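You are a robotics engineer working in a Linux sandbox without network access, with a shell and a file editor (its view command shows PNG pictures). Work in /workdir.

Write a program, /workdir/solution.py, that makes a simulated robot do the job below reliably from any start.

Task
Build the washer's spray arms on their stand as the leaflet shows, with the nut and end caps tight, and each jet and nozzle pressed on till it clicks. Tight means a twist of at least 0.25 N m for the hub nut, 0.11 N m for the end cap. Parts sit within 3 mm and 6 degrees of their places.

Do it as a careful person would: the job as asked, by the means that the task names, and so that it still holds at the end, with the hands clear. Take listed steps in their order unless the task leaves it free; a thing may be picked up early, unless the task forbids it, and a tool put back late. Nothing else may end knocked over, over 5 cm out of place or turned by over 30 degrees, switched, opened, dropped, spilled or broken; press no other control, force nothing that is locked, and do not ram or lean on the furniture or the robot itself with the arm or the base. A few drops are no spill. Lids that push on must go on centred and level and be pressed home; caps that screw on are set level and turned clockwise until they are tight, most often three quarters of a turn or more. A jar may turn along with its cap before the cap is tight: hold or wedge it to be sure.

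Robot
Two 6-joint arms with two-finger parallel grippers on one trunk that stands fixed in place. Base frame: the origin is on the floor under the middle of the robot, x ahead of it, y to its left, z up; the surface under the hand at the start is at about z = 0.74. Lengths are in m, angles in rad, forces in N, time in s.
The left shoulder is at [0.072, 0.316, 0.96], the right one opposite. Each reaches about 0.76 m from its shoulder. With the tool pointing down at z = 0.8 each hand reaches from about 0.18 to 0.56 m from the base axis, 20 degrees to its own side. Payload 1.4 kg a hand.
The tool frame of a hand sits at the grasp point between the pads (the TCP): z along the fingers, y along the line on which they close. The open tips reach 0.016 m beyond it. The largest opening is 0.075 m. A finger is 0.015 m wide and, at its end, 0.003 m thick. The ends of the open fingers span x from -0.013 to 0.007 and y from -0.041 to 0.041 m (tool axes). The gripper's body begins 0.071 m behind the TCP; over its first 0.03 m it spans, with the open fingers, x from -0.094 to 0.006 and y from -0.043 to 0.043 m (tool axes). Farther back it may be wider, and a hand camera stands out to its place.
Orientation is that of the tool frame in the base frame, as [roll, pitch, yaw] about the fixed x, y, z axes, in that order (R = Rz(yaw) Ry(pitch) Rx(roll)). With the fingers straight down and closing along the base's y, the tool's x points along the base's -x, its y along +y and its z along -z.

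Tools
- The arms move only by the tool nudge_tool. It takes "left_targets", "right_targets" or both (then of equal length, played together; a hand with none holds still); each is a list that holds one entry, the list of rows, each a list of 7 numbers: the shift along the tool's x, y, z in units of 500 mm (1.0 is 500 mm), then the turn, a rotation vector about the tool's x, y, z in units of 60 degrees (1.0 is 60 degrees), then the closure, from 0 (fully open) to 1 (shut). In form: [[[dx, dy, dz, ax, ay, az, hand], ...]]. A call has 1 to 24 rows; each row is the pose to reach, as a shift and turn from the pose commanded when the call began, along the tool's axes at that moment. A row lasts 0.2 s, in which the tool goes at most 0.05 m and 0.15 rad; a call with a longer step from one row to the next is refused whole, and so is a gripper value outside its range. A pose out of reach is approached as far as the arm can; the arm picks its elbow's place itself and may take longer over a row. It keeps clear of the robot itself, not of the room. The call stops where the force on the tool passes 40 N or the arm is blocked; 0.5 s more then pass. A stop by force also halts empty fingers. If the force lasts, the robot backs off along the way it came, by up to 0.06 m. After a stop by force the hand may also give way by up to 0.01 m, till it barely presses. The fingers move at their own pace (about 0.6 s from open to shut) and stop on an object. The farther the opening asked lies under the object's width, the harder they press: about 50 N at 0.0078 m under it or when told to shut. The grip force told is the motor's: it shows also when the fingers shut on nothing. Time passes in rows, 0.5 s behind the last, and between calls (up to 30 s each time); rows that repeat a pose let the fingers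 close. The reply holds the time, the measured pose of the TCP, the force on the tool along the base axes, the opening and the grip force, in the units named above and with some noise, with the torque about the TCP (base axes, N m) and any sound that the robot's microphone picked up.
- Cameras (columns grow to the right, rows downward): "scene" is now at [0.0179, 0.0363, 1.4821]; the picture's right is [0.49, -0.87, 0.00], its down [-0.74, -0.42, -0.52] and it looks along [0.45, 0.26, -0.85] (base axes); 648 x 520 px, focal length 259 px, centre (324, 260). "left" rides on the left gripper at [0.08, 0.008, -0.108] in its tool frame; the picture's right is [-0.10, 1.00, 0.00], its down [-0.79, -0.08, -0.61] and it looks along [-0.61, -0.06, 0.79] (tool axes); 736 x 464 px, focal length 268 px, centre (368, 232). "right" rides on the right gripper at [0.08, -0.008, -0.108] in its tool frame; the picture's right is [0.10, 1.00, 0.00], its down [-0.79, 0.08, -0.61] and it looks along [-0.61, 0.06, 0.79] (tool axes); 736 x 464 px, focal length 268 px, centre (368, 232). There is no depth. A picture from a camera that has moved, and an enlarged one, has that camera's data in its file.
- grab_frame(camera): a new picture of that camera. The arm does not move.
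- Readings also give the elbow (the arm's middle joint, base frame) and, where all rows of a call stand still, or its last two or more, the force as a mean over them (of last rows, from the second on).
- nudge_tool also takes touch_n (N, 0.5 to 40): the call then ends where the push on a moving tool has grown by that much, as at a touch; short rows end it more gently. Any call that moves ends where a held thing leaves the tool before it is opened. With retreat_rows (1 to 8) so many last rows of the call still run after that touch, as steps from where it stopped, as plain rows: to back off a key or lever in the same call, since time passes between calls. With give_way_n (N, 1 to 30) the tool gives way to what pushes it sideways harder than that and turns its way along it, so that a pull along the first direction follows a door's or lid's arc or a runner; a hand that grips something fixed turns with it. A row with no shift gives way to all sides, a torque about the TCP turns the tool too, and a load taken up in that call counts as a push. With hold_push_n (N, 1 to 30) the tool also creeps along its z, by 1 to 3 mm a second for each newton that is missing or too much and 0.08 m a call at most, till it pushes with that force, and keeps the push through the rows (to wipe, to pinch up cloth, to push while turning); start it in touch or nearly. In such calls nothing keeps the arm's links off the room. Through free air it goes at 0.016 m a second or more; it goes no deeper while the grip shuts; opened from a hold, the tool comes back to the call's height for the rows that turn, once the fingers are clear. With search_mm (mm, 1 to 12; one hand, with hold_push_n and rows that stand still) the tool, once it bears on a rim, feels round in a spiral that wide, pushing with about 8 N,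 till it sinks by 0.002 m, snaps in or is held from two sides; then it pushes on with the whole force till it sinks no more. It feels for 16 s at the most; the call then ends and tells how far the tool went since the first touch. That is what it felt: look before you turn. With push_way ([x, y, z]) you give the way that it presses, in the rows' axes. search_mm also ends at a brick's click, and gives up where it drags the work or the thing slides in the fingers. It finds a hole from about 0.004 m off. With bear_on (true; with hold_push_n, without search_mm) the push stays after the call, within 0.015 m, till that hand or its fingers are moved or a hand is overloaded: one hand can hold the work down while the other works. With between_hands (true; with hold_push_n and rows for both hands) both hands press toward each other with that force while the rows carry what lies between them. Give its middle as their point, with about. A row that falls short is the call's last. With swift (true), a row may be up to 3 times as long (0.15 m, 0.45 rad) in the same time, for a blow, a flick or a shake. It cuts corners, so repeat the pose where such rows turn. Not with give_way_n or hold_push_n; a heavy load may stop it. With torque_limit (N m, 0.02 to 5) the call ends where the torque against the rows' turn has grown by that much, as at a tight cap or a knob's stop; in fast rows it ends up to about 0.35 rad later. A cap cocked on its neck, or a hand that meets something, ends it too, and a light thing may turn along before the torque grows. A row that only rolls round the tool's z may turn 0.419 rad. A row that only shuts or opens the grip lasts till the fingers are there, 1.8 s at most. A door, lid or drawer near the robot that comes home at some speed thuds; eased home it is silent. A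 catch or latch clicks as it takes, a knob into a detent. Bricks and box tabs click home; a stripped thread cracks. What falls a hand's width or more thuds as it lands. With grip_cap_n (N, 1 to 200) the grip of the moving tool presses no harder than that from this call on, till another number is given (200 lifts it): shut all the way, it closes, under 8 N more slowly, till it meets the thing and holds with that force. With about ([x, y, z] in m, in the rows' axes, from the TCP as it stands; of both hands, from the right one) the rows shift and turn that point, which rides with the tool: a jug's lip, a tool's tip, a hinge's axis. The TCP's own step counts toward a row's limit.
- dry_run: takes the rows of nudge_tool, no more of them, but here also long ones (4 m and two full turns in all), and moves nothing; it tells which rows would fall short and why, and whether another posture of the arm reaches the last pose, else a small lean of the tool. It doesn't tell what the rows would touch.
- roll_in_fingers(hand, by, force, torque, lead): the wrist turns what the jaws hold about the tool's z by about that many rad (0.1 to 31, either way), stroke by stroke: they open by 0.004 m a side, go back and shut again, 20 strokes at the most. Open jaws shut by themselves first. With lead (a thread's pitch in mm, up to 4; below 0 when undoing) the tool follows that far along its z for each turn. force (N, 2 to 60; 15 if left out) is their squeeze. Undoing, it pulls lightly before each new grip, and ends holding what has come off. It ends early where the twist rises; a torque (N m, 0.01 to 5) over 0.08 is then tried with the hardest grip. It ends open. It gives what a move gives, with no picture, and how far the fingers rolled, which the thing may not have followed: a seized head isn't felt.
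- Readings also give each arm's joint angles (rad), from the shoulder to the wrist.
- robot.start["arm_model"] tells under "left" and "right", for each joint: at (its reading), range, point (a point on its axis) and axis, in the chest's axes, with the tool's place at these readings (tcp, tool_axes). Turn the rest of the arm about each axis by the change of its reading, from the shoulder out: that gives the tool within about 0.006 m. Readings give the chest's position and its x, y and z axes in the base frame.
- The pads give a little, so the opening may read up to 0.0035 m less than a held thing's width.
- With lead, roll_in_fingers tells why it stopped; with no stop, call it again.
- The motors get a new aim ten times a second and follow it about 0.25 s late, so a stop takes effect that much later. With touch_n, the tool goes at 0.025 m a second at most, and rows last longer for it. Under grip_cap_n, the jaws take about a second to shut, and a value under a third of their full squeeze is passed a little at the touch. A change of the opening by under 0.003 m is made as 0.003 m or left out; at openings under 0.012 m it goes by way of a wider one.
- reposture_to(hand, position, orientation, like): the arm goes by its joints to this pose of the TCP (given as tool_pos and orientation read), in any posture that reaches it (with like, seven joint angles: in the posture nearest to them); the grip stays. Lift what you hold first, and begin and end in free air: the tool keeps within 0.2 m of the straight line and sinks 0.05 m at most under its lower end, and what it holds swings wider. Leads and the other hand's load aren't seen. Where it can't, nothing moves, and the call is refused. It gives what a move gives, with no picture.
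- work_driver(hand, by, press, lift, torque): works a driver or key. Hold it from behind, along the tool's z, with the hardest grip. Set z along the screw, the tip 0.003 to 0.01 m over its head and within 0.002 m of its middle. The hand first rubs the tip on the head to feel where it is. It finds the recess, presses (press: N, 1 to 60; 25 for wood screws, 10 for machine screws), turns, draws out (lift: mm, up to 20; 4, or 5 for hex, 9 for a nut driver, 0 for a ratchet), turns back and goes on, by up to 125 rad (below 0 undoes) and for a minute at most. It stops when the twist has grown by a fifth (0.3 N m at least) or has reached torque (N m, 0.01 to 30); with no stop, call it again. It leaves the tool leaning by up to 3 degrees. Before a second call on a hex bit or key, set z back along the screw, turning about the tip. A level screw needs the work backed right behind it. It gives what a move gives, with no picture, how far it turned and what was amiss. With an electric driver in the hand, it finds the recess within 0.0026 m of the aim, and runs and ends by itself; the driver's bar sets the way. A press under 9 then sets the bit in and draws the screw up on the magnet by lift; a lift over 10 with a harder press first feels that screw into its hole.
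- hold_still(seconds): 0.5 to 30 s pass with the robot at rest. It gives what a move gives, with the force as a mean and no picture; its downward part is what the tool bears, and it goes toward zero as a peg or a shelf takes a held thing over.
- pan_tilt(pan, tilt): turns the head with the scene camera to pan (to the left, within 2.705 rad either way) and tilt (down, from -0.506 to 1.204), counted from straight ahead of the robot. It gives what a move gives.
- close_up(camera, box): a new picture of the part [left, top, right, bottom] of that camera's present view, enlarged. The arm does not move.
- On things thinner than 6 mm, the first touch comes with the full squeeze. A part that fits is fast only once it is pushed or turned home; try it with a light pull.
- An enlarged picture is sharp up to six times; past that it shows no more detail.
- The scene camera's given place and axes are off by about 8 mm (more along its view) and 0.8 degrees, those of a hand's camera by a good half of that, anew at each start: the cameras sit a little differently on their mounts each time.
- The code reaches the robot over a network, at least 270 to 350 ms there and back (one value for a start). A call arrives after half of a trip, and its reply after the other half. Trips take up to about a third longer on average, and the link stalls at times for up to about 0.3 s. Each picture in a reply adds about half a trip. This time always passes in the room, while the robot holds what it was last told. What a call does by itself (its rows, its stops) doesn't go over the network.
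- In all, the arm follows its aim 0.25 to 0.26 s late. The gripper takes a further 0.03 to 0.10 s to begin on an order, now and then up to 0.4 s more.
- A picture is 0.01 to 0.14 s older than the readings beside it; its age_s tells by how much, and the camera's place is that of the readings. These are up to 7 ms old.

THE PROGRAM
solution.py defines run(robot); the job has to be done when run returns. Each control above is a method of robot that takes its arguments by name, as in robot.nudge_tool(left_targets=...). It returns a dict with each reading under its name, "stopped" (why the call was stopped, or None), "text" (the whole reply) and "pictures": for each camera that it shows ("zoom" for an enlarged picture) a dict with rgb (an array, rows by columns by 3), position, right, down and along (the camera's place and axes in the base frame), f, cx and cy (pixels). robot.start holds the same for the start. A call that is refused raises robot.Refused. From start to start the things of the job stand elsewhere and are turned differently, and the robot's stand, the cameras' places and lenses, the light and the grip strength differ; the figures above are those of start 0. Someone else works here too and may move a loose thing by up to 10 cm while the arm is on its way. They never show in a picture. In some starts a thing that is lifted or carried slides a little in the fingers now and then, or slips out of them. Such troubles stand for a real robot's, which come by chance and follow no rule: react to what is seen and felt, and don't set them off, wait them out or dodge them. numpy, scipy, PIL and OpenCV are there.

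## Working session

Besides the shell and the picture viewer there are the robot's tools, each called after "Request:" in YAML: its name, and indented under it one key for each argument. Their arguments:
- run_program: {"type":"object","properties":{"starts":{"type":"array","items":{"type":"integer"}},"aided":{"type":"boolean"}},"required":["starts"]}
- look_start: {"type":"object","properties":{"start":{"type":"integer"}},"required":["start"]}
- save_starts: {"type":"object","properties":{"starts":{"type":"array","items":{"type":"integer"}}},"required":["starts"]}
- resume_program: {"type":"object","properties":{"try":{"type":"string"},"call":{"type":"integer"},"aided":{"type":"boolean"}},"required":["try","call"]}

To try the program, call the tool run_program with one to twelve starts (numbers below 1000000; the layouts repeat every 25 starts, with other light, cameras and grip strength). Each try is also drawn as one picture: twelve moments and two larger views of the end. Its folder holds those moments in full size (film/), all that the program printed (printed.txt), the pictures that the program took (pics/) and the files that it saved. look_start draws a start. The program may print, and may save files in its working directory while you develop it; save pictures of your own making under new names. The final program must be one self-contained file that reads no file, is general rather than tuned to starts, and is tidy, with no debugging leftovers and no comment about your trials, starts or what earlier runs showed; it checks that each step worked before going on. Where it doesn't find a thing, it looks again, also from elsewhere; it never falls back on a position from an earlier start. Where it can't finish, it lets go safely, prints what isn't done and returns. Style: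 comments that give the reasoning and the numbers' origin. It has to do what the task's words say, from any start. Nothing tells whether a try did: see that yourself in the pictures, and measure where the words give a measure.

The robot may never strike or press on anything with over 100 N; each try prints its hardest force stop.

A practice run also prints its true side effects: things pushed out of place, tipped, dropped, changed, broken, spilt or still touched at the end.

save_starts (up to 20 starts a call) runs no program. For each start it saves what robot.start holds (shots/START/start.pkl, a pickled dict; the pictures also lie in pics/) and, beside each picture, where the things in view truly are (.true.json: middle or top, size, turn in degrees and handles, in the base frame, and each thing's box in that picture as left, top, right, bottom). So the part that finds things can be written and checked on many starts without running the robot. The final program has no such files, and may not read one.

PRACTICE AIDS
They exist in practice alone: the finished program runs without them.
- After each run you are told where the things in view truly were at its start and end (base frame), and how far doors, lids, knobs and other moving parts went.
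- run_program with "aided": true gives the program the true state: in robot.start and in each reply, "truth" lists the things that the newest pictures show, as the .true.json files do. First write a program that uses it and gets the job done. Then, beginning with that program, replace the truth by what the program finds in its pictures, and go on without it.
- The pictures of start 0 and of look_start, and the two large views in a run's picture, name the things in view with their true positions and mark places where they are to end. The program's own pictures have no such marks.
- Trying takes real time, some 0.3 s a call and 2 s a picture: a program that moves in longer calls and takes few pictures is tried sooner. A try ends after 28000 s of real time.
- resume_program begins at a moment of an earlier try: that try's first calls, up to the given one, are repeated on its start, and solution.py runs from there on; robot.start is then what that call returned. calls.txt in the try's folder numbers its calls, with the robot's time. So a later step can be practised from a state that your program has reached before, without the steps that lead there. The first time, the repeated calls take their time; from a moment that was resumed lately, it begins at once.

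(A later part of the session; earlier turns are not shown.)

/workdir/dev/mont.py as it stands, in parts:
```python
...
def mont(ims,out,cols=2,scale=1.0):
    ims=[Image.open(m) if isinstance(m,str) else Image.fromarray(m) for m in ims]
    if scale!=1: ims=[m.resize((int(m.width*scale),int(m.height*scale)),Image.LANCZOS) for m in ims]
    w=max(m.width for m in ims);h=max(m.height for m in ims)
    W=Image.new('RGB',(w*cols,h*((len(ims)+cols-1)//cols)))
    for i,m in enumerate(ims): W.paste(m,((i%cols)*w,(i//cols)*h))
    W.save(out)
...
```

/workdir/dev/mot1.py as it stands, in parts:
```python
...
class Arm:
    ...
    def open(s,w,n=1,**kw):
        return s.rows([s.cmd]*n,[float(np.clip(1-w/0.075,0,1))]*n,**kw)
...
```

```bash
cd /workdir/dev; cat kin.py vis0.py models.py
```

```text
import numpy as np
from scipy.spatial.transform import Rotation as Rot
SIDE={'left':1,'right':-1}
def rx(a): c,s=np.cos(a),np.sin(a); return np.array([[1,0,0],[0,c,-s],[0,s,c]])
def ry(a): c,s=np.cos(a),np.sin(a); return np.array([[c,0,s],[0,1,0],[-s,0,c]])
def rz(a): c,s=np.cos(a),np.sin(a); return np.array([[c,-s,0],[s,c,0],[0,0,1]])
def pose(R,p):
    T=np.eye(4);T[:3,:3]=R;T[:3,3]=p;return T
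LO=np.array([-2.583,-1.536,0.035,-1.536,0.035,-2.059]);HI=np.array([3.019,2.059,3.054,1.536,3.107,2.059])
def canon(h,q7):
    """six angles: yaw(+z), shoulder, elbow, wrist pitch, wrist yaw, roll"""
    q=np.array(q7)[[0,1,3,4,5,6]].astype(float)
    q[4]-=np.pi/2
    if h=='left': q[[0,4,5]]*=-1
    return q
def uncanon(h,q):
    q=np.array(q,float)
    if h=='left': q[[0,4,5]]*=-1
    q[4]+=np.pi/2
    return q
def fk(h,q,full=False):
    R=rz(q[0]);p0=np.array([0.06,0.3*SIDE[h],0.96]);P=[p0];A=[np.array([0,0,1.])]
    p=p0+R@[0.02,0,0];P.append(p);A.append(R[:,1]);R=R@ry(q[1])
    p=p+R@[0,0,0.264];P.append(p);A.append(R[:,1]);R=R@ry(q[2]-np.pi/2)
    p=p+R@[0.245,0,0.06];P.append(p);A.append(R[:,1]);R=R@ry(q[3])
    p=p+R@[0.074,0,0];P.append(p);A.append(-R[:,2]);R=R@rz(-q[4])
    P.append(p);A.append(R[:,0]);R=R@rx(q[5])
    p=p+R@[0.1663,0,-0.044]
    T=pose(R@ry(np.pi/2),p)
    return (T,np.array(P),np.array(A)) if full else T
def ik(h,T):
    """returns q, margin (rad to nearest limit; reach counted as elbow bend) or None"""
    R=T[:3,:3];w=T[:3,3]-0.1663*R[:,2]-0.044*R[:,0]-[0.06,0.3*SIDE[h],0.96]
    q1=np.arctan2(w[1],w[0]);M=rz(-q1)@R@ry(-np.pi/2)
    q5=-np.arcsin(np.clip(M[1,0],-1,1));phi=np.arctan2(-M[2,0],M[0,0])
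    N=rz(q5)@ry(-phi)@M;q6=np.arctan2(N[2,1],N[1,1])
    r=np.hypot(w[0],w[1])-0.02-0.074*np.cos(phi);z=w[2]+0.074*np.sin(phi)
    a,b=0.264,np.hypot(0.245,0.06);d=np.hypot(r,z)
    c=(d*d-a*a-b*b)/(2*a*b)
    if abs(c)>1: return None,a+b-d
    bend=np.arccos(c)
    q2=np.arctan2(r,z)-np.arctan2(b*np.sin(bend),a+b*np.cos(bend))
    q3=bend+np.arctan2(0.06,0.245)
    q4=phi-q2-(q3-np.pi/2)
    q=np.array([q1,q2,q3,q4,q5,q6]);u=uncanon(h,q)
    return q,min(np.min(u-LO),np.min(HI-u),bend)
def tool(yaw,tilt=0.,roll=0.):
    """hand heading yaw, fingers tilted outward by tilt from straight down"""
    return rz(yaw)@ry(-tilt)@np.diag([-1.,1,-1])@rz(roll)
def reading(r,h):
    return pose(Rot.from_euler('xyz',r[h+'_orientation']).as_matrix(),r[h+'_tool_pos'])
def jacobian(h,q,point=None):
    T,P,A=fk(h,q,True)
    p=T[:3,3] if point is None else point
    return np.vstack([np.cross(A,p-P).T,A.T])
import cv2
from scipy.spatial import ConvexHull
from kin import *
def inv(T):
    return pose(T[:3,:3].T,-T[:3,:3].T@T[:3,3])
def apply(T,X): return np.asarray(X)@T[:3,:3].T+T[:3,3]
def rotvec(R): return Rot.from_matrix(R).as_rotvec()
def rotm(v): return Rot.from_rotvec(v).as_matrix()
def unit(v): return v/np.linalg.norm(v,axis=-1,keepdims=True)
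def pic_pose(p):
    return pose(Rot.from_matrix(np.c_[p['right'],p['down'],p['along']]).as_matrix(),p['position'])
class View:
    def __init__(s,pic,T=None):
        s.rgb=np.asarray(pic['rgb']);s.f=pic['f'];s.c=np.array([pic['cx'],pic['cy']])-0.5
        s.T=pic_pose(pic) if T is None else T
        s.img=cv2.GaussianBlur(s.rgb.astype(np.float32),(0,0),0.7)
        s.size=np.array(s.rgb.shape[1::-1]);s.blocked=None
    def project(s,X):
        c=apply(inv(s.T),X)
        return c[...,:2]/np.maximum(c[...,2:],1e-3)*s.f+s.c
    def ray(s,uv):
        uv=(np.asarray(uv,float)-s.c)/s.f
        return np.concatenate([uv,np.ones_like(uv[...,:1])],-1)@s.T[:3,:3].T
    def on_level(s,uv,z):
        d=s.ray(uv);return s.T[:3,3]+d*((z-s.T[2,3])/d[...,2:])
    def sample(s,uv,img=None):
        img=s.img if img is None else img
        m=uv.astype(np.float32).reshape(-1,uv.shape[-2],2)
        return cv2.remap(img,m[...,0],m[...,1],cv2.INTER_LINEAR,borderMode=cv2.BORDER_REPLICATE).reshape(uv.shape[:-1]+img.shape[2:])
class Solid:
    def __init__(s,V,crease=0.6,tag=''):
        V=np.asarray(V,float);H=ConvexHull(V);N=H.equations;s.V=V[H.vertices];s.tag=tag
        s.planes=np.unique(N.round(6),axis=0)
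        f=np.repeat(np.arange(len(N)),3);k=np.tile(np.arange(3),len(N));g=H.neighbors.ravel()
        cos=np.sum(N[f,:3]*N[g,:3],1);keep=(f<g)&(cos<1-1e-6)
        f,k,g=f[keep],k[keep],g[keep]
        s.a=V[H.simplices[f,(k+1)%3]];s.b=V[H.simplices[f,(k+2)%3]];s.n1=N[f,:3];s.n2=N[g,:3];s.crease=cos[keep]<np.cos(crease)
    def edges(s,C):
        f1=np.sum((C-s.a)*s.n1,1)>0;f2=np.sum((C-s.a)*s.n2,1)>0
        k=(f1!=f2)|(f1&f2&s.crease)
        return s.a[k],s.b[k],(s.n1+s.n2)[k],(f1!=f2)[k]
    def hides(s,X,C,gap=2e-4):
        d0=X@s.planes[:,:3].T+s.planes[:,3]+gap;d1=s.planes[:,:3]@C+s.planes[:,3]+gap
        t=d0/np.where(np.abs(d0-d1)<1e-12,1e-12,d0-d1)
        enter=np.where(d0>0,np.where(d1>0,2,t),0).max(1);leave=np.where((d1>0)&(d0<=0),t,1).min(1)
        return enter<leave
class Rim:
    """edge of a hole in a face with this normal"""
    def __init__(s,P,normal,tag='hole'):
        s.a=np.asarray(P,float);s.b=np.roll(s.a,-1,0);s.n=np.array(normal,float);s.tag=tag
    def edges(s,C):
        k=unit(C-s.a)@s.n>0.15
        return s.a[k],s.b[k],(s.a.mean(0)-(s.a+s.b)/2)[k],np.zeros(k.sum(),bool)
    def hides(s,X,C): return np.zeros(len(X),bool)
def circle(r,z,x=0.,n=40):
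    a=np.arange(n)*2*np.pi/n;return np.c_[x+r*np.cos(a),r*np.sin(a),np.full(n,z)]
def lathe(profile,x=0.,n=40,**kw): return Solid(np.vstack([circle(r,z,x,n) for r,z in profile]),**kw)
def rect(a,b,z,r=0.,n=6):
    t=np.linspace(0,np.pi/2,n if r else 1);P=[]
    for k,(sx,sy) in enumerate(((1,1),(-1,1),(-1,-1),(1,-1))):
        P.append(np.c_[sx*(a-r)+r*np.cos(t+k*np.pi/2),sy*(b-r)+r*np.sin(t+k*np.pi/2),np.full(len(t),z)])
    return np.vstack(P)
def outline(model,T,view,count=300,hiders=()):
    """points on the model's visible edges: model-frame point, pixel, outward pixel normal, is-silhouette, piece number"""
    C=apply(inv(T),view.T[:3,3])
    E=[p.edges(C) for p in model]
    piece=np.concatenate([np.full(len(e[0]),i) for i,e in enumerate(E)])
    a,b,n,sil=(np.concatenate([e[i] for e in E]) for i in range(4))
    length=np.r_[0,np.cumsum(np.linalg.norm(np.cross(b-a,unit(a-C)),axis=1)/np.linalg.norm(a-C,axis=1))]
    at=(np.arange(count)+0.5)/count*length[-1];k=np.searchsorted(length,at)-1
    X=a[k]+(b-a)[k]*((at-length[k])/np.diff(length)[k])[:,None]
    W=apply(T,X);uv=view.project(W)
    t=unit(view.project(apply(T,X+1e-4*unit(b-a)[k]))-uv+1e-12);nrm=np.c_[t[:,1],-t[:,0]]
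    nrm*=np.where(np.sum(nrm*(view.project(apply(T,X+1e-4*unit(n[k]+1e-12)))-uv),1)<0,-1,1)[:,None]
    ok=np.all((uv>3)&(uv<view.size-4),1)&((W-view.T[:3,3])@view.T[:3,2]>0.02)
    for i,p in enumerate(model):
        m=ok&(piece[k]!=i);ok[m]=~p.hides(X[m],C)
    for other,To in hiders:
        Xo=apply(inv(To),W);Co=apply(inv(To),view.T[:3,3])
        for p in other: ok[ok]=~p.hides(Xo[ok],Co)
    if view.blocked is not None: ok[ok]=~view.blocked(uv[ok])
    return X[ok],uv[ok],nrm[ok],sil[k][ok],piece[k][ok]
def find_edges(view,uv,nrm,reach,img=None,signed=None):
    """offset along nrm of the best edge within reach pixels, and its strength"""
    step=max(0.5,reach/16);d=np.arange(-reach-2*step,reach+2.01*step,step)
    tang=np.c_[-nrm[:,1],nrm[:,0]];base=uv[:,None]+d[:,None]*nrm[:,None]
    prof=sum(view.sample(base+k*max(1,step)*tang[:,None],img) for k in(-1,0,1))/3
    if prof.ndim==2: prof=prof[...,None]
    g=(prof[:,:-2]-prof[:,2:])/2/min(step,1.5)
    mag=np.linalg.norm(g,axis=2)
    if signed is not None: mag=np.where(signed[:,None],np.maximum(g[...,0],0),mag)
    d=d[1:-1];mid=mag[:,1:-1];peak=(mid>=mag[:,:-2])&(mid>mag[:,2:])
    score=np.where(peak,np.sqrt(mid)*np.exp(-0.7*(d[1:-1]/reach)**2),0);k=score.argmax(1);i=np.arange(len(k))
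    l,m,r=mag[i,k],mag[i,k+1],mag[i,k+2]
    return d[k+1]+step*np.clip(0.5*(l-r)/np.minimum(l-2*m+r,-1e-6),-0.5,0.5),np.where(peak[i,k],m,0)
def pix_jac(view,W,origin,nrm):
    c=apply(inv(view.T),W);g=np.c_[nrm,-np.sum(nrm*c[:,:2],1)/c[:,2]]*view.f/c[:,2:]
    g=g@view.T[:3,:3].T
    return np.c_[g,np.cross(W-origin,g)]
def moved(T,x): return pose(rotm(x[3:])@T[:3,:3],T[:3,3]+x[:3])
def diff(T,T0): return np.r_[T[:3,3]-T0[:3,3],rotvec(T[:3,:3]@T0[:3,:3].T)]
def fit(views,model,T,sigma,reaches,T0=None,count=300,hiders=(),feature=None,floor=2.,only=None,log=None):
    T0=T if T0 is None else T0
    P=np.diag(1/np.square(sigma)) if np.ndim(sigma)==1 else sigma
    imgs=[None if feature is None else feature(v.img) for v in views]
    for reach in reaches:
        obs=[]
        for v,img in zip(views,imgs):
            X,uv,nrm,sil,piece=outline(model,T,v,count,hiders)
            if only is not None: k=only(sil,piece);X,uv,nrm,sil,piece=X[k],uv[k],nrm[k],sil[k],piece[k]
            if len(X)<5: continue
            px=max(2.,reach*v.f/np.linalg.norm(T[:3,3]-v.T[:3,3]))
            d,m=find_edges(v,uv,nrm,px,img,None if feature is None else sil)
            obs.append((v,X,uv+d[:,None]*nrm,nrm,np.clip(m/floor-0.5,0,1),px,piece))
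        if not obs: return T,0.,P
        for it in range(4):
            H=P.copy();b=-P@diff(T,T0);good=[]
            for v,X,at,nrm,w,px,piece in obs:
                W=apply(T,X);r=np.sum((at-v.project(W))*nrm,1);J=pix_jac(v,W,T[:3,3],nrm)
                scale=max(0.5,px*(0.6,0.4,0.25,0.18)[it])
                ww=w/(1+(r/scale)**2)**2/scale**2*min(1,40/len(r))
                H+=J.T@(J*ww[:,None]);b+=J.T@(r*ww);good.append((np.abs(r)<max(1.,0.3*px))&(w>0.3))
            T=moved(T,np.linalg.solve(H,b))
    if log is not None: log[:]=obs
    return T,np.concatenate(good).mean(),H
def draw(view,items,count=600,scale=1):
    im=cv2.resize(view.rgb,None,fx=scale,fy=scale,interpolation=cv2.INTER_CUBIC)
    for model,T in items:
        for u in outline(model,T,view,count,[it for it in items if it[0] is not model])[1]:
            im[int(round((u[1]+.5)*scale-.5)),int(round((u[0]+.5)*scale-.5))]=(255,0,255)
    return im
from vis0 import *
PLATE=Solid(np.vstack([rect(.1,.07,z,.015) for z in(.002,.013)]+[rect(.099,.069,.014,.014)]),crease=2)
STAND=[PLATE,lathe([(.0252,.014),(.0252,.038)]),
  Solid(np.vstack([rect(.014,.009,.038),rect(.014,.009,.097),rect(.0115,.0065,.101)]),crease=1.2),lathe([(.0049,.101),(.0049,.120),(.0034,.123)],n=20,crease=2)]
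blue=lambda im:(im[...,2]-im[...,0])
```

```bash
cd /workdir/dev; cat mot1.py cal1.py shape.py mont.py build.sh; cat e5.py
```

```text
from vis0 import *
import pickle,time
np.set_printoptions(precision=4,suppress=True,linewidth=160)
D=np.radians
DEAD=D([.5,1.4,.95,1.3,.9,.8]);BIAS=D([0,.17,.2,0,0,0]);PLAY=D(.15)
LOG=[]
OUT=open('out.txt','w')
def say(*a): print(*a,file=OUT,flush=True)
def save(): pickle.dump(LOG,open('log.pkl','wb'))
def extra(r):
    return [l for l in r['text'].split('\n') if not l.startswith(('left_','right_','chest','head','time_s','left joints','right joints'))]
def lerp(A,B,s):
    return pose(A[:3,:3]@rotm(s*rotvec(A[:3,:3].T@B[:3,:3])),A[:3,3]+s*(B[:3,3]-A[:3,3]))
def shift(T,d): return pose(T[:3,:3],T[:3,3]+d)
def trans(*d): return pose(np.eye(3),d)
def gravity(h,q):
    T,P,A=fk(h,q,True);tau=np.zeros(6)
    for c,m,l in(((P[1]+P[2])/2,1.47,2),((P[2]+P[3])/2,.98,3),(P[4],.6,4),(apply(T,[-.04,0,-.10]),.8,6)):
        tau[:l]+=np.sum(A[:l]*np.cross(c-P[:l],[0,0,-9.81*m]),1)
    return tau
class Arm:
    SIG=np.r_[[.035]*6,[.005,.004,.006],[.006]*3,[1e-5,.001,.001,.006,.006,.006],[.001]*6]
    def __init__(s,robot,h):
        s.robot=robot;s.h=h;r=robot.start
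        s.q=ik(h,reading(r,h))[0];s.play=np.zeros(6);s.cmd=reading(r,h)
        s.mount=pose(Rot.from_matrix(np.array([[-.0979*SIDE[h],-.7865,-.6098],[.9952,-.0774*SIDE[h],-.0598*SIDE[h]],[0,-.6127,.7903]])).as_matrix(),[.0797,.008*SIDE[h],-.1075])
        s.mount=inv(reading(r,h))@pic_pose(r['pictures'][h]) if r.get('pictures') and h in r['pictures'] else s.mount
        s.p0=np.r_[np.zeros(18),D([.15,0,0,.05,.12,.12])];s.p=s.p0.copy();s.tcp=np.eye(4)
        s.grip=float(np.clip(1-r[h+'_grip_width']/0.075,0,1)) if r[h+'_finger_force']<3 else 1.
        s.take(r);s.obs=[]
    def set_q(s,q):
        s.play=np.clip(s.play+(q-s.q)/PLAY,-1,1);s.q=q
    def take(s,r):
        s.r=r;s.set_q(ik(s.h,reading(r,s.h))[0]);s.width=r[s.h+'_grip_width'];s.force=np.array(r[s.h+'_force'])
        return r
    def error(s,q,play,p=None):
        p=s.p if p is None else p
        return p[:6]+p[12:18]*gravity(s.h,q)-p[18:24]*play
    def camera(s,q=None,play=None,p=None):
        q=s.q if q is None else q;play=s.play if play is None else play;p=s.p if p is None else p
        return fk(s.h,q+s.error(q,play,p))@moved(s.mount,p[6:12])
    @property
    def T(s): return fk(s.h,s.q+s.error(s.q,s.play))@s.tcp
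    def solve(s,T):
        q,m=ik(s.h,T@inv(s.tcp))
        if q is None: raise RuntimeError('out of reach')
        return q-s.error(q,np.clip(s.play+(q-s.error(q,s.play)-s.q)/PLAY,-1,1))
    def call(s,name,**kw):
        r=s.take(getattr(s.robot,name)(**kw))
        LOG.append(dict(name=name,h=s.h,cmd=s.cmd.copy(),kw={k:v for k,v in kw.items() if 'targets' not in k},r={k:v for k,v in r.items() if k!='pictures'},T=s.T))
        if extra(r): say('   [%s %s]'%(s.h,name),r['time_s'],extra(r))
        return r
    def rows(s,poses,grips=None,**kw):
        for i in range(0,len(poses),24):
            rows=[]
            for k,P in enumerate(poses[i:i+24]):
                E=inv(s.cmd)@P
                rows.append([*map(float,E[:3,3]/0.5),*map(float,rotvec(E[:3,:3])/(np.pi/3)),float(s.grip if grips is None else grips[i+k])])
            s.cmd=P.copy();s.grip=rows[-1][-1]
            r=s.call('nudge_tool',**{s.h+'_targets':[rows]},**kw)
            if 'out of reach' in r['text']: s.sync();break
            if r['stopped']: s.cmd=fk(s.h,s.q);break
        return r
    def sync(s):
        T=fk(s.h,s.q);s.cmd=T
        return s.call('reposture_to',hand=s.h,position=T[:3,3].tolist(),orientation=Rot.from_matrix(T[:3,:3]).as_euler('xyz').tolist(),like=s.r[s.h+'_joint angles'])
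    def follow(s,Q,hold=2,lead=True,**kw):
        """motor angles to pass through"""
        qc=ik(s.h,s.cmd)[0];last=s.q;off=qc-s.q;P=[s.cmd]
        for q in Q:
            move=np.abs(q-last)>D(.12)
            off=np.where(move,np.sign(q-last)*DEAD-BIAS,off) if lead else 0*off;last=np.where(move,q,last)
            T=fk(s.h,last+off);E=inv(P[-1])@T
            n=int(max(np.linalg.norm(E[:3,3])/.049,np.linalg.norm(rotvec(E[:3,:3]))/.147))+1
            A=P[-1];P+=[lerp(A,T,(i+1)/n) for i in range(n)]
        return s.rows(P[1:]+[P[-1]]*hold,**kw)
    def joints(s,q,**kw):
        n=1
        while True:
            Q=[s.q+(q-s.q)*i/n for i in range(n+1)];P=[fk(s.h,x) for x in Q]
            if all(np.linalg.norm(a[:3,3]-b[:3,3])<0.046 and np.linalg.norm(rotvec(a[:3,:3].T@b[:3,:3]))<0.138 for a,b in zip(P,P[1:])): break
            n+=1
        return s.follow(Q[1:],**kw)
    def travel(s,T,**kw): return s.joints(s.solve(T),**kw)
    def line(s,T,step=.02,**kw):
        A=s.T;E=inv(A)@T;n=int(max(np.linalg.norm(E[:3,3])/step,np.linalg.norm(rotvec(E[:3,:3]))/(step*4)))+1
        return s.follow([s.solve(lerp(A,T,(i+1)/n)) for i in range(n)],**kw)
    def open(s,w,n=1,**kw):
        return s.rows([s.cmd]*n,[float(np.clip(1-w/0.075,0,1))]*n,**kw)
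    def look(s,X=None,k=1):
        if X is None: pic=s.robot.grab_frame(camera=s.h)['pictures'][s.h]
        else:
            c=apply(inv(s.camera()),X);u=c[:2]/c[2]*267.6+[368,232];w=np.array([368,232])/k
            u=np.clip(u,w,[736,464]-w);pic=s.robot.close_up(camera=s.h,box=[int(round(b)) for b in(*(u-w),*(u+w))])['pictures']['zoom']
        s.set_q(ik(s.h,pic_pose(pic)@inv(s.mount))[0])
        v=View(pic,s.camera());v.q=s.q;v.play=s.play
        LOG.append(dict(name='pic',h=s.h,pic=pic,camT=v.T,q=s.q,play=s.play,T=s.T,width=s.width))
        return v
def scene(robot,X=None,k=1,ref=None):
    if X is None: pic=robot.grab_frame(camera='scene')['pictures']['scene']
    else:
        w=ref.size/2/k;u=np.clip(ref.project(X),w,ref.size-w);pic=robot.close_up(camera='scene',box=[int(round(b)) for b in(*(u-w),*(u+w))])['pictures']['zoom']
    LOG.append(dict(name='pic',h='scene',pic=pic))
    return View(pic)
from mot1 import *
from models import *
from scipy.optimize import least_squares
def level(x): return pose(rz(x[2]),[x[0],x[1],.74])
def see_stand(A,S,v):
    loose=len(A.obs)<3
    sig=[.02]*3+[.06]*3 if loose else [.006]*3+[.02]*3
    T,q,H=fit([v],STAND[:1],S,sig,[.035,.025,.012,.006,.003] if loose else [.012,.006,.003],feature=blue,only=lambda s,p:s)
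    T,q,H=fit([v],STAND,T,[.02]*3+[.06]*3,[.003,.002,.0015],T0=S)
    say('stand',A.h,(diff(T,S)*[1e3,1e3,1e3,57,57,57]).round(1),round(q,2))
    if q>.75:
        W=np.linalg.inv(np.linalg.cholesky(np.linalg.inv(H)+np.diag([.0005**2]*3+[.002**2]*3)))
        A.obs.append((v.q,v.play,v.T,T,W))
    return q>.75
def calibrate(arms,x,x0):
    n=3+24*len(arms)
    for it in range(4):
        S=level(x);sig=np.concatenate([[.008,.008,.02]]+[A.SIG for A in arms])
        H=np.diag(1/sig**2);b=-np.concatenate([x-x0]+[A.p-A.p0 for A in arms])/sig**2
        for i,A in enumerate(arms):
            for q,play,cT,T,W in A.obs:
                cam=A.camera(q,play);r=W@diff(T,cT@inv(cam)@S);J=np.zeros((6,n));J[[0,1,5],[0,1,2]]=1
                Jq=-jacobian(A.h,q+A.error(q,play),S[:3,3]);R=cam[:3,:3]@A.mount[:3,:3].T
                Jm=-np.vstack([np.c_[R,np.cross(R.T,S[:3,3]-cam[:3,3]).T],np.c_[0*R,R]])
                J[:,3+24*i:27+24*i]=np.c_[Jq,Jm,Jq*gravity(A.h,q),-Jq*play]
                J=W@J;w=1/(1+r@r/(1e4,100,30,30)[it]);H+=w*J.T@J;b+=w*J.T@r
        d=np.linalg.solve(H,b);x=x+d[:3]
        for i,A in enumerate(arms): A.p=A.p+d[3+24*i:27+24*i]
    return x
def park(A): A.joints(np.array([SIDE[A.h]*1.2,-0.5,1.3,1.2,0,0]))
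def calib_poses(A,st,n=9):
    h=A.h;rng=np.random.default_rng(1);C=[]
    while len(C)<150:
        p=np.array([rng.uniform(0.28,0.6),st[1]+rng.uniform(-0.3,0.3),rng.uniform(0.93,1.0)])
        yaw=np.arctan2(p[1]-0.3*SIDE[h],p[0]-0.06)
        T=pose(tool(yaw+rng.uniform(-.5,.5),D(rng.choice([0,rng.uniform(-20,50)])),D(rng.uniform(-100,100))),p)
        q,m=ik(h,T)
        if q is None or m<0.15 or p[1]*SIDE[h]<-.1: continue
        c=apply(inv(T@A.mount),st);u=c[:2]/c[2]*268+[368,232]
        if c[2]<0.1 or np.linalg.norm(c)>0.55 or not(170<u[0]<570 and 80<u[1]<170): continue
        C.append(q)
    C=np.array(C);pick=[int(np.argmin(np.abs(C-C.mean(0)).sum(1)))]
    while len(pick)<n: pick.append(int(np.argmax(np.min(np.linalg.norm(C[:,None]-C[pick],axis=2),1))))
    C=list(C[pick]);out=[C.pop(0)]
    while C: out.append(C.pop(int(np.argmin([np.abs(c-out[-1]).max() for c in C]))))
    return out
def safe_joints(A,q,floor=.91):
    if min(fk(A.h,A.q+(q-A.q)*s)[2,3] for s in np.linspace(0,1,12))<floor:
        mid=(A.q+q)/2;mid[1]-=.25;A.joints(mid,hold=0)
    A.joints(q)
def startup(robot,sides=('left','right')):
    arms=[Arm(robot,h) for h in SIDE]
    t=[t for t in robot.start['truth'] if t['name']=='arm stand'][0];x0=np.r_[t['centre'][:2],D(t['yaw'])];x=x0
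    for A in arms: park(A)
    for A in arms:
        if A.h not in sides: continue
        A.joints(ik(A.h,pose(tool(0),[0.3,0.3*SIDE[A.h],0.98]))[0],hold=0)
        for q in calib_poses(A,np.r_[x[:2],.75]):
            safe_joints(A,q)
            if see_stand(A,level(x),A.look()): x=calibrate(arms,x,x0)
        A.joints(ik(A.h,pose(tool(0),[0.3,0.3*SIDE[A.h],0.98]))[0],hold=0);park(A)
        say(A.h,np.degrees(A.p[:6]).round(2),(A.p[6:9]*1e3).round(1),np.degrees(A.p[9:]).round(2),x-x0)
    return arms,x
def aim(A,X,tilt,dist,side=0,roll=0):
    """tool pose that has X in the camera above the fingertips, dist away"""
    h=A.h;yaw=np.arctan2(X[1]-.3*SIDE[h],X[0]-.06)+side;R=tool(yaw,tilt,roll)
    c=A.mount[:3,3]+dist*unit(A.mount[:3,:3]@[0,-.33,1])
    return pose(R,X-R@c)
from vis0 import *
from scipy.spatial import cKDTree
def fit_shape(groups,build,p,psig,sigma,reaches,count=300,verbose=True,hide=None,feature=None):
    """groups: list of [views,T]; refines p and each T"""
    p=np.array(p,float);p0=p.copy();free=[i for i in range(len(p)) if psig[i]>0]
    for reach in reaches:
        M=build(p);Ms=[]
        for i in free:
            q=p.copy();q[i]+=1e-4;Ms.append(build(q))
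        H=np.diag(1/np.array(psig)[free]**2);b=-H@(p-p0)[free];back=[];rs=[]
        for g in groups:
            views,T=g[:2];T0=g[2] if len(g)>2 else T
            log=[];T,qual,_=fit(views,M,T,sigma,[reach],T0=T0,count=count,log=log,feature=feature);g[1]=T
            A=[];R=[];Wt=[]
            for v,X,at,nrm,w,px,piece in log:
                W=apply(T,X);uv=v.project(W);r=np.sum((at-uv)*nrm,1);J=pix_jac(v,W,T[:3,3],nrm);Js=[]
                def off(m):
                    _,u2,n2,_,pc=outline(m,T,v,1500)
                    k=cKDTree(np.c_[u2,pc*100,n2*3]).query(np.c_[uv,piece*100,nrm*3])[1]
                    return np.sum((u2[k]-uv)*n2[k],1)
                o0=off(M);lim=3*v.f/np.linalg.norm(T[:3,3]-v.T[:3,3])
                for m in Ms:
                    j=(off(m)-o0)/1e-4;Js.append(np.where(np.abs(j)<lim,j,0))
                sc=max(.5,.25*px);A.append(np.c_[J,np.array(Js).T]);R.append(r);Wt.append(w/(1+(r/sc)**2)**2/sc**2*min(1,40/len(r)));rs.append(np.median(np.abs(r)))
            if not A: continue
            A=np.vstack(A);R=np.concatenate(R);Wt=np.concatenate(Wt);HH=A.T@(A*Wt[:,None]);bb=A.T@(R*Wt)
            P=np.diag(1/np.square(sigma));HH[:6,:6]+=P;bb[:6]-=P@diff(T,T0)
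            K=np.linalg.solve(HH[:6,:6],np.c_[HH[:6,6:],bb[:6]])
            H+=HH[6:,6:]-HH[6:,:6]@K[:,:-1];b+=bb[6:]-HH[6:,:6]@K[:,-1];back.append((g,K))
        dp=np.linalg.solve(H,b);p[free]+=dp
        for g,K in back: g[1]=moved(g[1],K[:,-1]-K[:,:-1]@dp)
        if verbose: print((p*1000).round(2),'med',np.median(rs).round(3),flush=True)
    print('sd',(np.sqrt(np.diag(np.linalg.inv(H)))*1000).round(2))
    return p
import sys,glob
from PIL import Image
def mont(ims,out,cols=2,scale=1.0):
    ims=[Image.open(m) if isinstance(m,str) else Image.fromarray(m) for m in ims]
    if scale!=1: ims=[m.resize((int(m.width*scale),int(m.height*scale)),Image.LANCZOS) for m in ims]
    w=max(m.width for m in ims);h=max(m.height for m in ims)
    W=Image.new('RGB',(w*cols,h*((len(ims)+cols-1)//cols)))
    for i,m in enumerate(ims): W.paste(m,((i%cols)*w,(i//cols)*h))
    W.save(out)
if __name__=='__main__':
    d=sys.argv[1]
    if d=='last': d=sorted(glob.glob('/workdir/runs/*'))[-1]
    elif not d.startswith('/'): d=glob.glob('/workdir/runs/'+d+'*')[0]
    ims=[glob.glob(f'{d}/pics/{int(n):03d}_*.png')[0] for n in sys.argv[2].split(',')]
    mont(ims,'/workdir/pics/a.png',int(sys.argv[3]) if len(sys.argv)>3 else 2,float(sys.argv[4]) if len(sys.argv)>4 else 1)
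#!/bin/bash
cd /workdir/dev; cat "$@" | grep -v '^from \(kin\|mot\|vis\|models\|cal\|s[0-9]\)[a-z0-9_]* import' > ../solution.py; python -m py_compile ../solution.py
def run(robot):
    try:
        (L,R),x=startup(robot)
        A=R
        A.joints(ik(A.h,pose(tool(0),[0.35,0.3*SIDE[A.h],0.98]))[0])
        # platform probe
        def probe(T):
            E=inv(A.cmd)@T;M=inv(A.cmd)@pose(T[:3,:3],[.36,T[1,3],T[2,3]])
            t=robot.dry_run(right_targets=[[[*(X[:3,3]/.5).tolist(),*(rotvec(X[:3,:3])/(np.pi/3)).tolist(),0.] for X in(M,E)]])['text']
            return t
        for y,z,yaw in((-.15,.75,0),(-.15,.80,0),(-.15,.85,0),(-.15,.90,0),(-.15,.95,0),(-.15,.75,1.57),(-.15,.85,1.57),(-.15,.9,1.57),(-.45,.75,0),(-.55,.75,-.5),(-.55,.75,-1.57),(-.0,.78,1.)):
            say(y,z,yaw,probe(pose(tool(yaw),[.08,y,z])))
        A.open(.075)
        seen=set()
        for t in robot.start['truth']:
            X=np.array(t['centre']);key=(t['name'],t['tilt'])
            if (X[1]>.05)!=(A.h=='left') or key in seen or t['name']=='arm stand': continue
            seen.add(key)
            spots=[X] if 'arm'!=t['name'][-3:] else [X+[d*t['size'][0],0,0] for d in(-.42,-.2,0,.3)]
            for Y in spots:
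                n=0
                for tilt,side in((0,0),(20,.4),(55,-.3),(35,0),(45,0)):
                    if n==3: break
                    T=aim(A,Y,D(tilt),.2 if tilt<50 else .24,side)
                    T=shift(T,[0,0,max(0,.83-T[2,3])])
                    q,m=ik(A.h,T)
                    if q is None or m<.1: continue
                    A.travel(T);n+=1
                    v=A.look(Y,5.75 if max(t['size'])<.04 else 3);LOG[-1]['thing']=t
        A.joints(ik(A.h,pose(tool(0),[0.35,0.3*SIDE[A.h],0.98]))[0],hold=0);park(A)
        # stand
        A=L;S=level(x);yaw=x[2]+np.pi/2-np.pi*np.round((x[2]+np.pi/2+.55)/np.pi);say('yaw',yaw)
        A.joints(ik(A.h,pose(tool(0),[0.35,0.3*SIDE[A.h],0.98]))[0],hold=0)
        yaw=D(108-180);G=pose(tool(yaw,D(25)),S[:3,3]+[0,0,.07])
        A.travel(shift(G,[0,0,.09]));A.open(.05,2);A.line(G);A.look()
        f0=A.call('hold_still',seconds=.5)['left_force']
        A.open(0,3);say(A.width,A.r['left_finger_force']);A.look()
        for k in range(4):
            A.rows([shift(A.cmd,[0,0,.01])]*3);say(f0,A.force,A.T[:3,3],A.width);A.look()
            scene(robot,S[:3,3],4,scene(robot))
        A.rows([shift(A.cmd,[-.12*k/8,0,0]) for k in range(1,9)]);say(A.force,A.T[:3,3]);A.look()
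        for k in range(4):
            A.rows([shift(A.cmd,[0,0,-.01])]*3);say(A.force,A.T[:3,3])
        A.open(.05,3);A.line(shift(A.T,[0,0,.1]));A.look()
    finally: save()
```

View /workdir/start0/pics/000_scene.png

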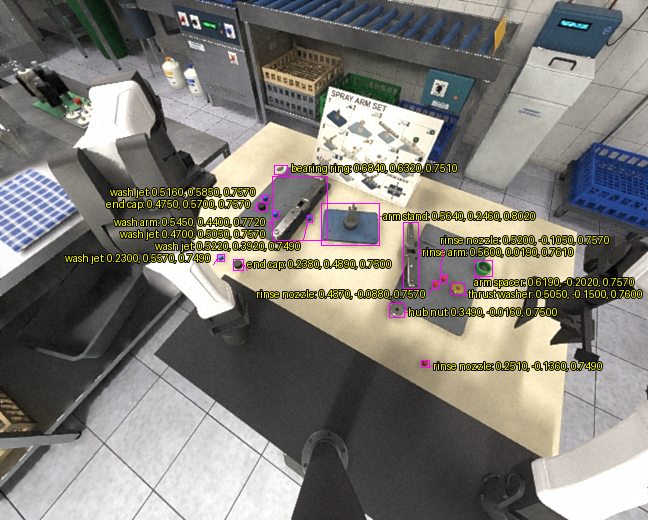

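```bash
cd /workdir; python - <<'E'
import pickle,numpy as np
for run in ('006_start1','007_start1'):
    L=pickle.load(open(f'runs/{run}/log.pkl','rb'))
    n=0
    for e in L:
        if e['name']=='pic':
            print(run,n,e['h'],e.get('thing',{}).get('name'),e.get('thing',{}).get('tilt'),round(e['pic']['f']),np.round(e.get('width',0),3)) if 'thing' in e or e['pic']['f']>300 else None
            n+=1
E
cat shots/1/pics/000_scene.true.json | python -c "
import json,sys
d=json.load(sys.stdin)
for t in (d if isinstance(d,list) else d['things']): print(t)"
```

```text
006_start1 18 left None None 801 0.075
006_start1 19 left None None 801 0.05
006_start1 20 left None None 801 0.03
006_start1 21 left None None 801 0.012
006_start1 22 left bearing ring 0 1533 0.075
006_start1 23 left bearing ring 0 1533 0.075
006_start1 24 left bearing ring 0 1533 0.075
006_start1 25 left wash arm 0 801 0.075
006_start1 26 left wash arm 0 804 0.075
006_start1 27 left wash arm 0 801 0.075
006_start1 28 left wash arm 0 804 0.075
006_start1 29 left wash arm 0 801 0.075
006_start1 30 left wash arm 0 801 0.075
006_start1 31 left wash arm 0 801 0.075
006_start1 32 left wash arm 0 801 0.075
006_start1 33 left wash arm 0 801 0.075
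006_start1 34 left wash arm 0 801 0.075
006_start1 35 left wash arm 0 801 0.075
006_start1 36 left wash arm 0 801 0.075
006_start1 37 left end cap 0 1533 0.075
006_start1 38 left end cap 0 1533 0.075
006_start1 39 left end cap 0 1533 0.075
006_start1 40 left wash jet 180 1539 0.075
006_start1 41 left wash jet 180 1533 0.075
006_start1 42 left wash jet 180 1539 0.075
006_start1 43 left wash jet 0 1533 0.075
006_start1 44 left wash jet 0 1533 0.075
006_start1 45 left wash jet 0 1533 0.075
006_start1 46 right None None 801 0.075
006_start1 47 right None None 801 0.05
006_start1 48 right None None 801 0.03
006_start1 49 right None None 801 0.012
006_start1 50 right arm spacer 0 1533 0.075
006_start1 51 right arm spacer 0 1533 0.075
006_start1 52 right arm spacer 0 1533 0.075
006_start1 53 right rinse arm 0 801 0.075
006_start1 54 right rinse arm 0 801 0.075
006_start1 55 right rinse arm 0 801 0.075
006_start1 56 right rinse arm 0 801 0.075
006_start1 57 right rinse arm 0 801 0.075
006_start1 58 right rinse arm 0 801 0.075
006_start1 59 right rinse arm 0 801 0.075
006_start1 60 right rinse arm 0 801 0.075
006_start1 61 right rinse arm 0 801 0.075
006_start1 62 right rinse arm 0 801 0.075
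006_start1 63 right rinse arm 0 801 0.075
006_start1 64 right rinse arm 0 801 0.075
006_start1 65 right thrust washer 0 1533 0.075
006_start1 66 right thrust washer 0 1533 0.075
006_start1 67 right thrust washer 0 1533 0.075
006_start1 68 right hub nut 0 1533 0.075
006_start1 69 right hub nut 0 1533 0.075
006_start1 70 right hub nut 0 1533 0.075
006_start1 71 right rinse nozzle 0 1533 0.075
006_start1 72 right rinse nozzle 0 1533 0.075
006_start1 73 right rinse nozzle 0 1533 0.075
006_start1 74 right rinse nozzle 180 1533 0.075
006_start1 75 right rinse nozzle 180 1533 0.075
006_start1 76 right rinse nozzle 180 1533 0.075
007_start1 18 right arm spacer 0 801 0.075
007_start1 19 right arm spacer 0 801 0.075
007_start1 20 right arm spacer 0 801 0.075
007_start1 21 right rinse arm 0 801 0.075
007_start1 22 right rinse arm 0 801 0.075
007_start1 23 right rinse arm 0 801 0.075
007_start1 24 right rinse arm 0 801 0.075
007_start1 25 right rinse arm 0 801 0.075
007_start1 26 right rinse arm 0 801 0.075
007_start1 27 right rinse arm 0 804 0.075
007_start1 28 right rinse arm 0 801 0.075
007_start1 29 right rinse arm 0 801 0.075
007_start1 30 right rinse arm 0 801 0.075
007_start1 31 right rinse arm 0 801 0.075
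007_start1 32 right rinse arm 0 804 0.075
007_start1 33 right thrust washer 0 1533 0.075
007_start1 34 right thrust washer 0 1533 0.075
007_start1 35 right thrust washer 0 1533 0.075
007_start1 36 right hub nut 0 1533 0.075
007_start1 37 right hub nut 0 1539 0.075
007_start1 38 right hub nut 0 1533 0.075
007_start1 39 right rinse nozzle 0 1533 0.075
007_start1 40 right rinse nozzle 0 1533 0.075
007_start1 41 right rinse nozzle 0 1533 0.075
007_start1 42 right rinse nozzle 180 1533 0.075
007_start1 43 right rinse nozzle 180 1539 0.075
007_start1 44 right rinse nozzle 180 1533 0.075
007_start1 49 scene None None 1110 0
007_start1 52 scene None None 1110 0
007_start1 55 scene None None 1110 0
007_start1 58 scene None None 1110 0
{'name': 'arm stand', 'centre': [0.458, 0.048, 0.802], 'size': [0.2, 0.14, 0.123], 'yaw': 108.0, 'tilt': 0, 'foot_top_z': [0.74, 0.863], 'box': [282, 264, 355, 317]}
{'name': 'bearing ring', 'centre': [0.542, 0.449, 0.752], 'size': [0.052, 0.052, 0.009], 'yaw': -14.0, 'tilt': 0, 'foot_top_z': [0.748, 0.757], 'box': [189, 252, 207, 267]}
{'name': 'wash arm', 'centre': [0.545, 0.29, 0.772], 'size': [0.34, 0.048, 0.03], 'yaw': 0.0, 'tilt': 0, 'foot_top_z': [0.757, 0.787], 'box': [226, 263, 252, 307]}
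{'name': 'arm spacer', 'centre': [0.718, -0.311, 0.757], 'size': [0.046, 0.046, 0.019], 'yaw': 24.0, 'tilt': 0, 'foot_top_z': [0.748, 0.767], 'box': [418, 223, 432, 236]}
{'name': 'rinse arm', 'centre': [0.545, -0.17, 0.768], 'size': [0.27, 0.044, 0.022], 'yaw': 0.0, 'tilt': 0, 'foot_top_z': [0.757, 0.779], 'box': [381, 233, 396, 306]}
{'name': 'thrust washer', 'centre': [0.505, -0.3, 0.76], 'size': [0.036, 0.036, 0.004], 'yaw': -90.0, 'tilt': 0, 'foot_top_z': [0.758, 0.762], 'box': [425, 275, 438, 285]}
{'name': 'hub nut', 'centre': [0.38, -0.277, 0.758], 'size': [0.038, 0.038, 0.02], 'yaw': 39.0, 'tilt': 0, 'foot_top_z': [0.748, 0.768], 'box': [423, 310, 438, 325]}
{'name': 'end cap', 'centre': [0.41, 0.42, 0.757], 'size': [0.028, 0.028, 0.019], 'yaw': -90.0, 'tilt': 0, 'foot_top_z': [0.748, 0.767], 'box': [186, 289, 198, 300]}
{'name': 'end cap', 'centre': [0.46, 0.4, 0.757], 'size': [0.028, 0.028, 0.019], 'yaw': -141.0, 'tilt': 0, 'foot_top_z': [0.748, 0.767], 'box': [198, 275, 210, 286]}
{'name': 'wash jet', 'centre': [0.333, 0.431, 0.749], 'size': [0.019, 0.019, 0.018], 'yaw': 56.0, 'tilt': 180, 'foot_top_z': [0.74, 0.758], 'box': [176, 315, 185, 323]}
{'name': 'wash jet', 'centre': [0.47, 0.355, 0.757], 'size': [0.019, 0.019, 0.018], 'yaw': -90.0, 'tilt': 0, 'foot_top_z': [0.748, 0.766]}
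{'name': 'wash jet', 'centre': [0.674, 0.444, 0.757], 'size': [0.019, 0.019, 0.018], 'yaw': -60.0, 'tilt': 0, 'foot_top_z': [0.748, 0.766], 'box': [208, 226, 215, 233]}
{'name': 'rinse nozzle', 'centre': [0.458, -0.324, 0.757], 'size': [0.015, 0.015, 0.018], 'yaw': -103.0, 'tilt': 0, 'foot_top_z': [0.748, 0.766], 'box': [439, 291, 445, 298]}
{'name': 'rinse nozzle', 'centre': [0.507, -0.097, 0.749], 'size': [0.015, 0.015, 0.018], 'yaw': 66.0, 'tilt': 180, 'foot_top_z': [0.74, 0.758]}
{'name': 'rinse nozzle', 'centre': [0.51, -0.238, 0.757], 'size': [0.015, 0.015, 0.018], 'yaw': -84.0, 'tilt': 0, 'foot_top_z': [0.748, 0.766]}
{'name': 'rinse nozzle', 'centre': [0.673, -0.251, 0.757], 'size': [0.015, 0.015, 0.018], 'yaw': -102.0, 'tilt': 0, 'foot_top_z': [0.748, 0.766]}
```

```bash
cd /workdir; python - <<'E'
import pickle,numpy as np,sys
sys.path.insert(0,'dev')
from mont import mont
P=[e for e in pickle.load(open('runs/006_start1/log.pkl','rb')) if e['name']=='pic']
mont([P[i]['pic']['rgb'] for i in (25,27,28,30,31,33)],'pics/a.png',2,1)
mont([P[i]['pic']['rgb'] for i in (23,24,37,39,40,42,43,45,18)],'pics/b.png',3,.7)
P=[e for e in pickle.load(open('runs/007_start1/log.pkl','rb')) if e['name']=='pic']
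mont([P[i]['pic']['rgb'] for i in (21,23,24,27,29,32)],'pics/c.png',2,1)
mont([P[i]['pic']['rgb'] for i in (18,20,33,35,36,38,39,41,42)],'pics/d.png',3,.7)
E
```

```text
(no output)
```

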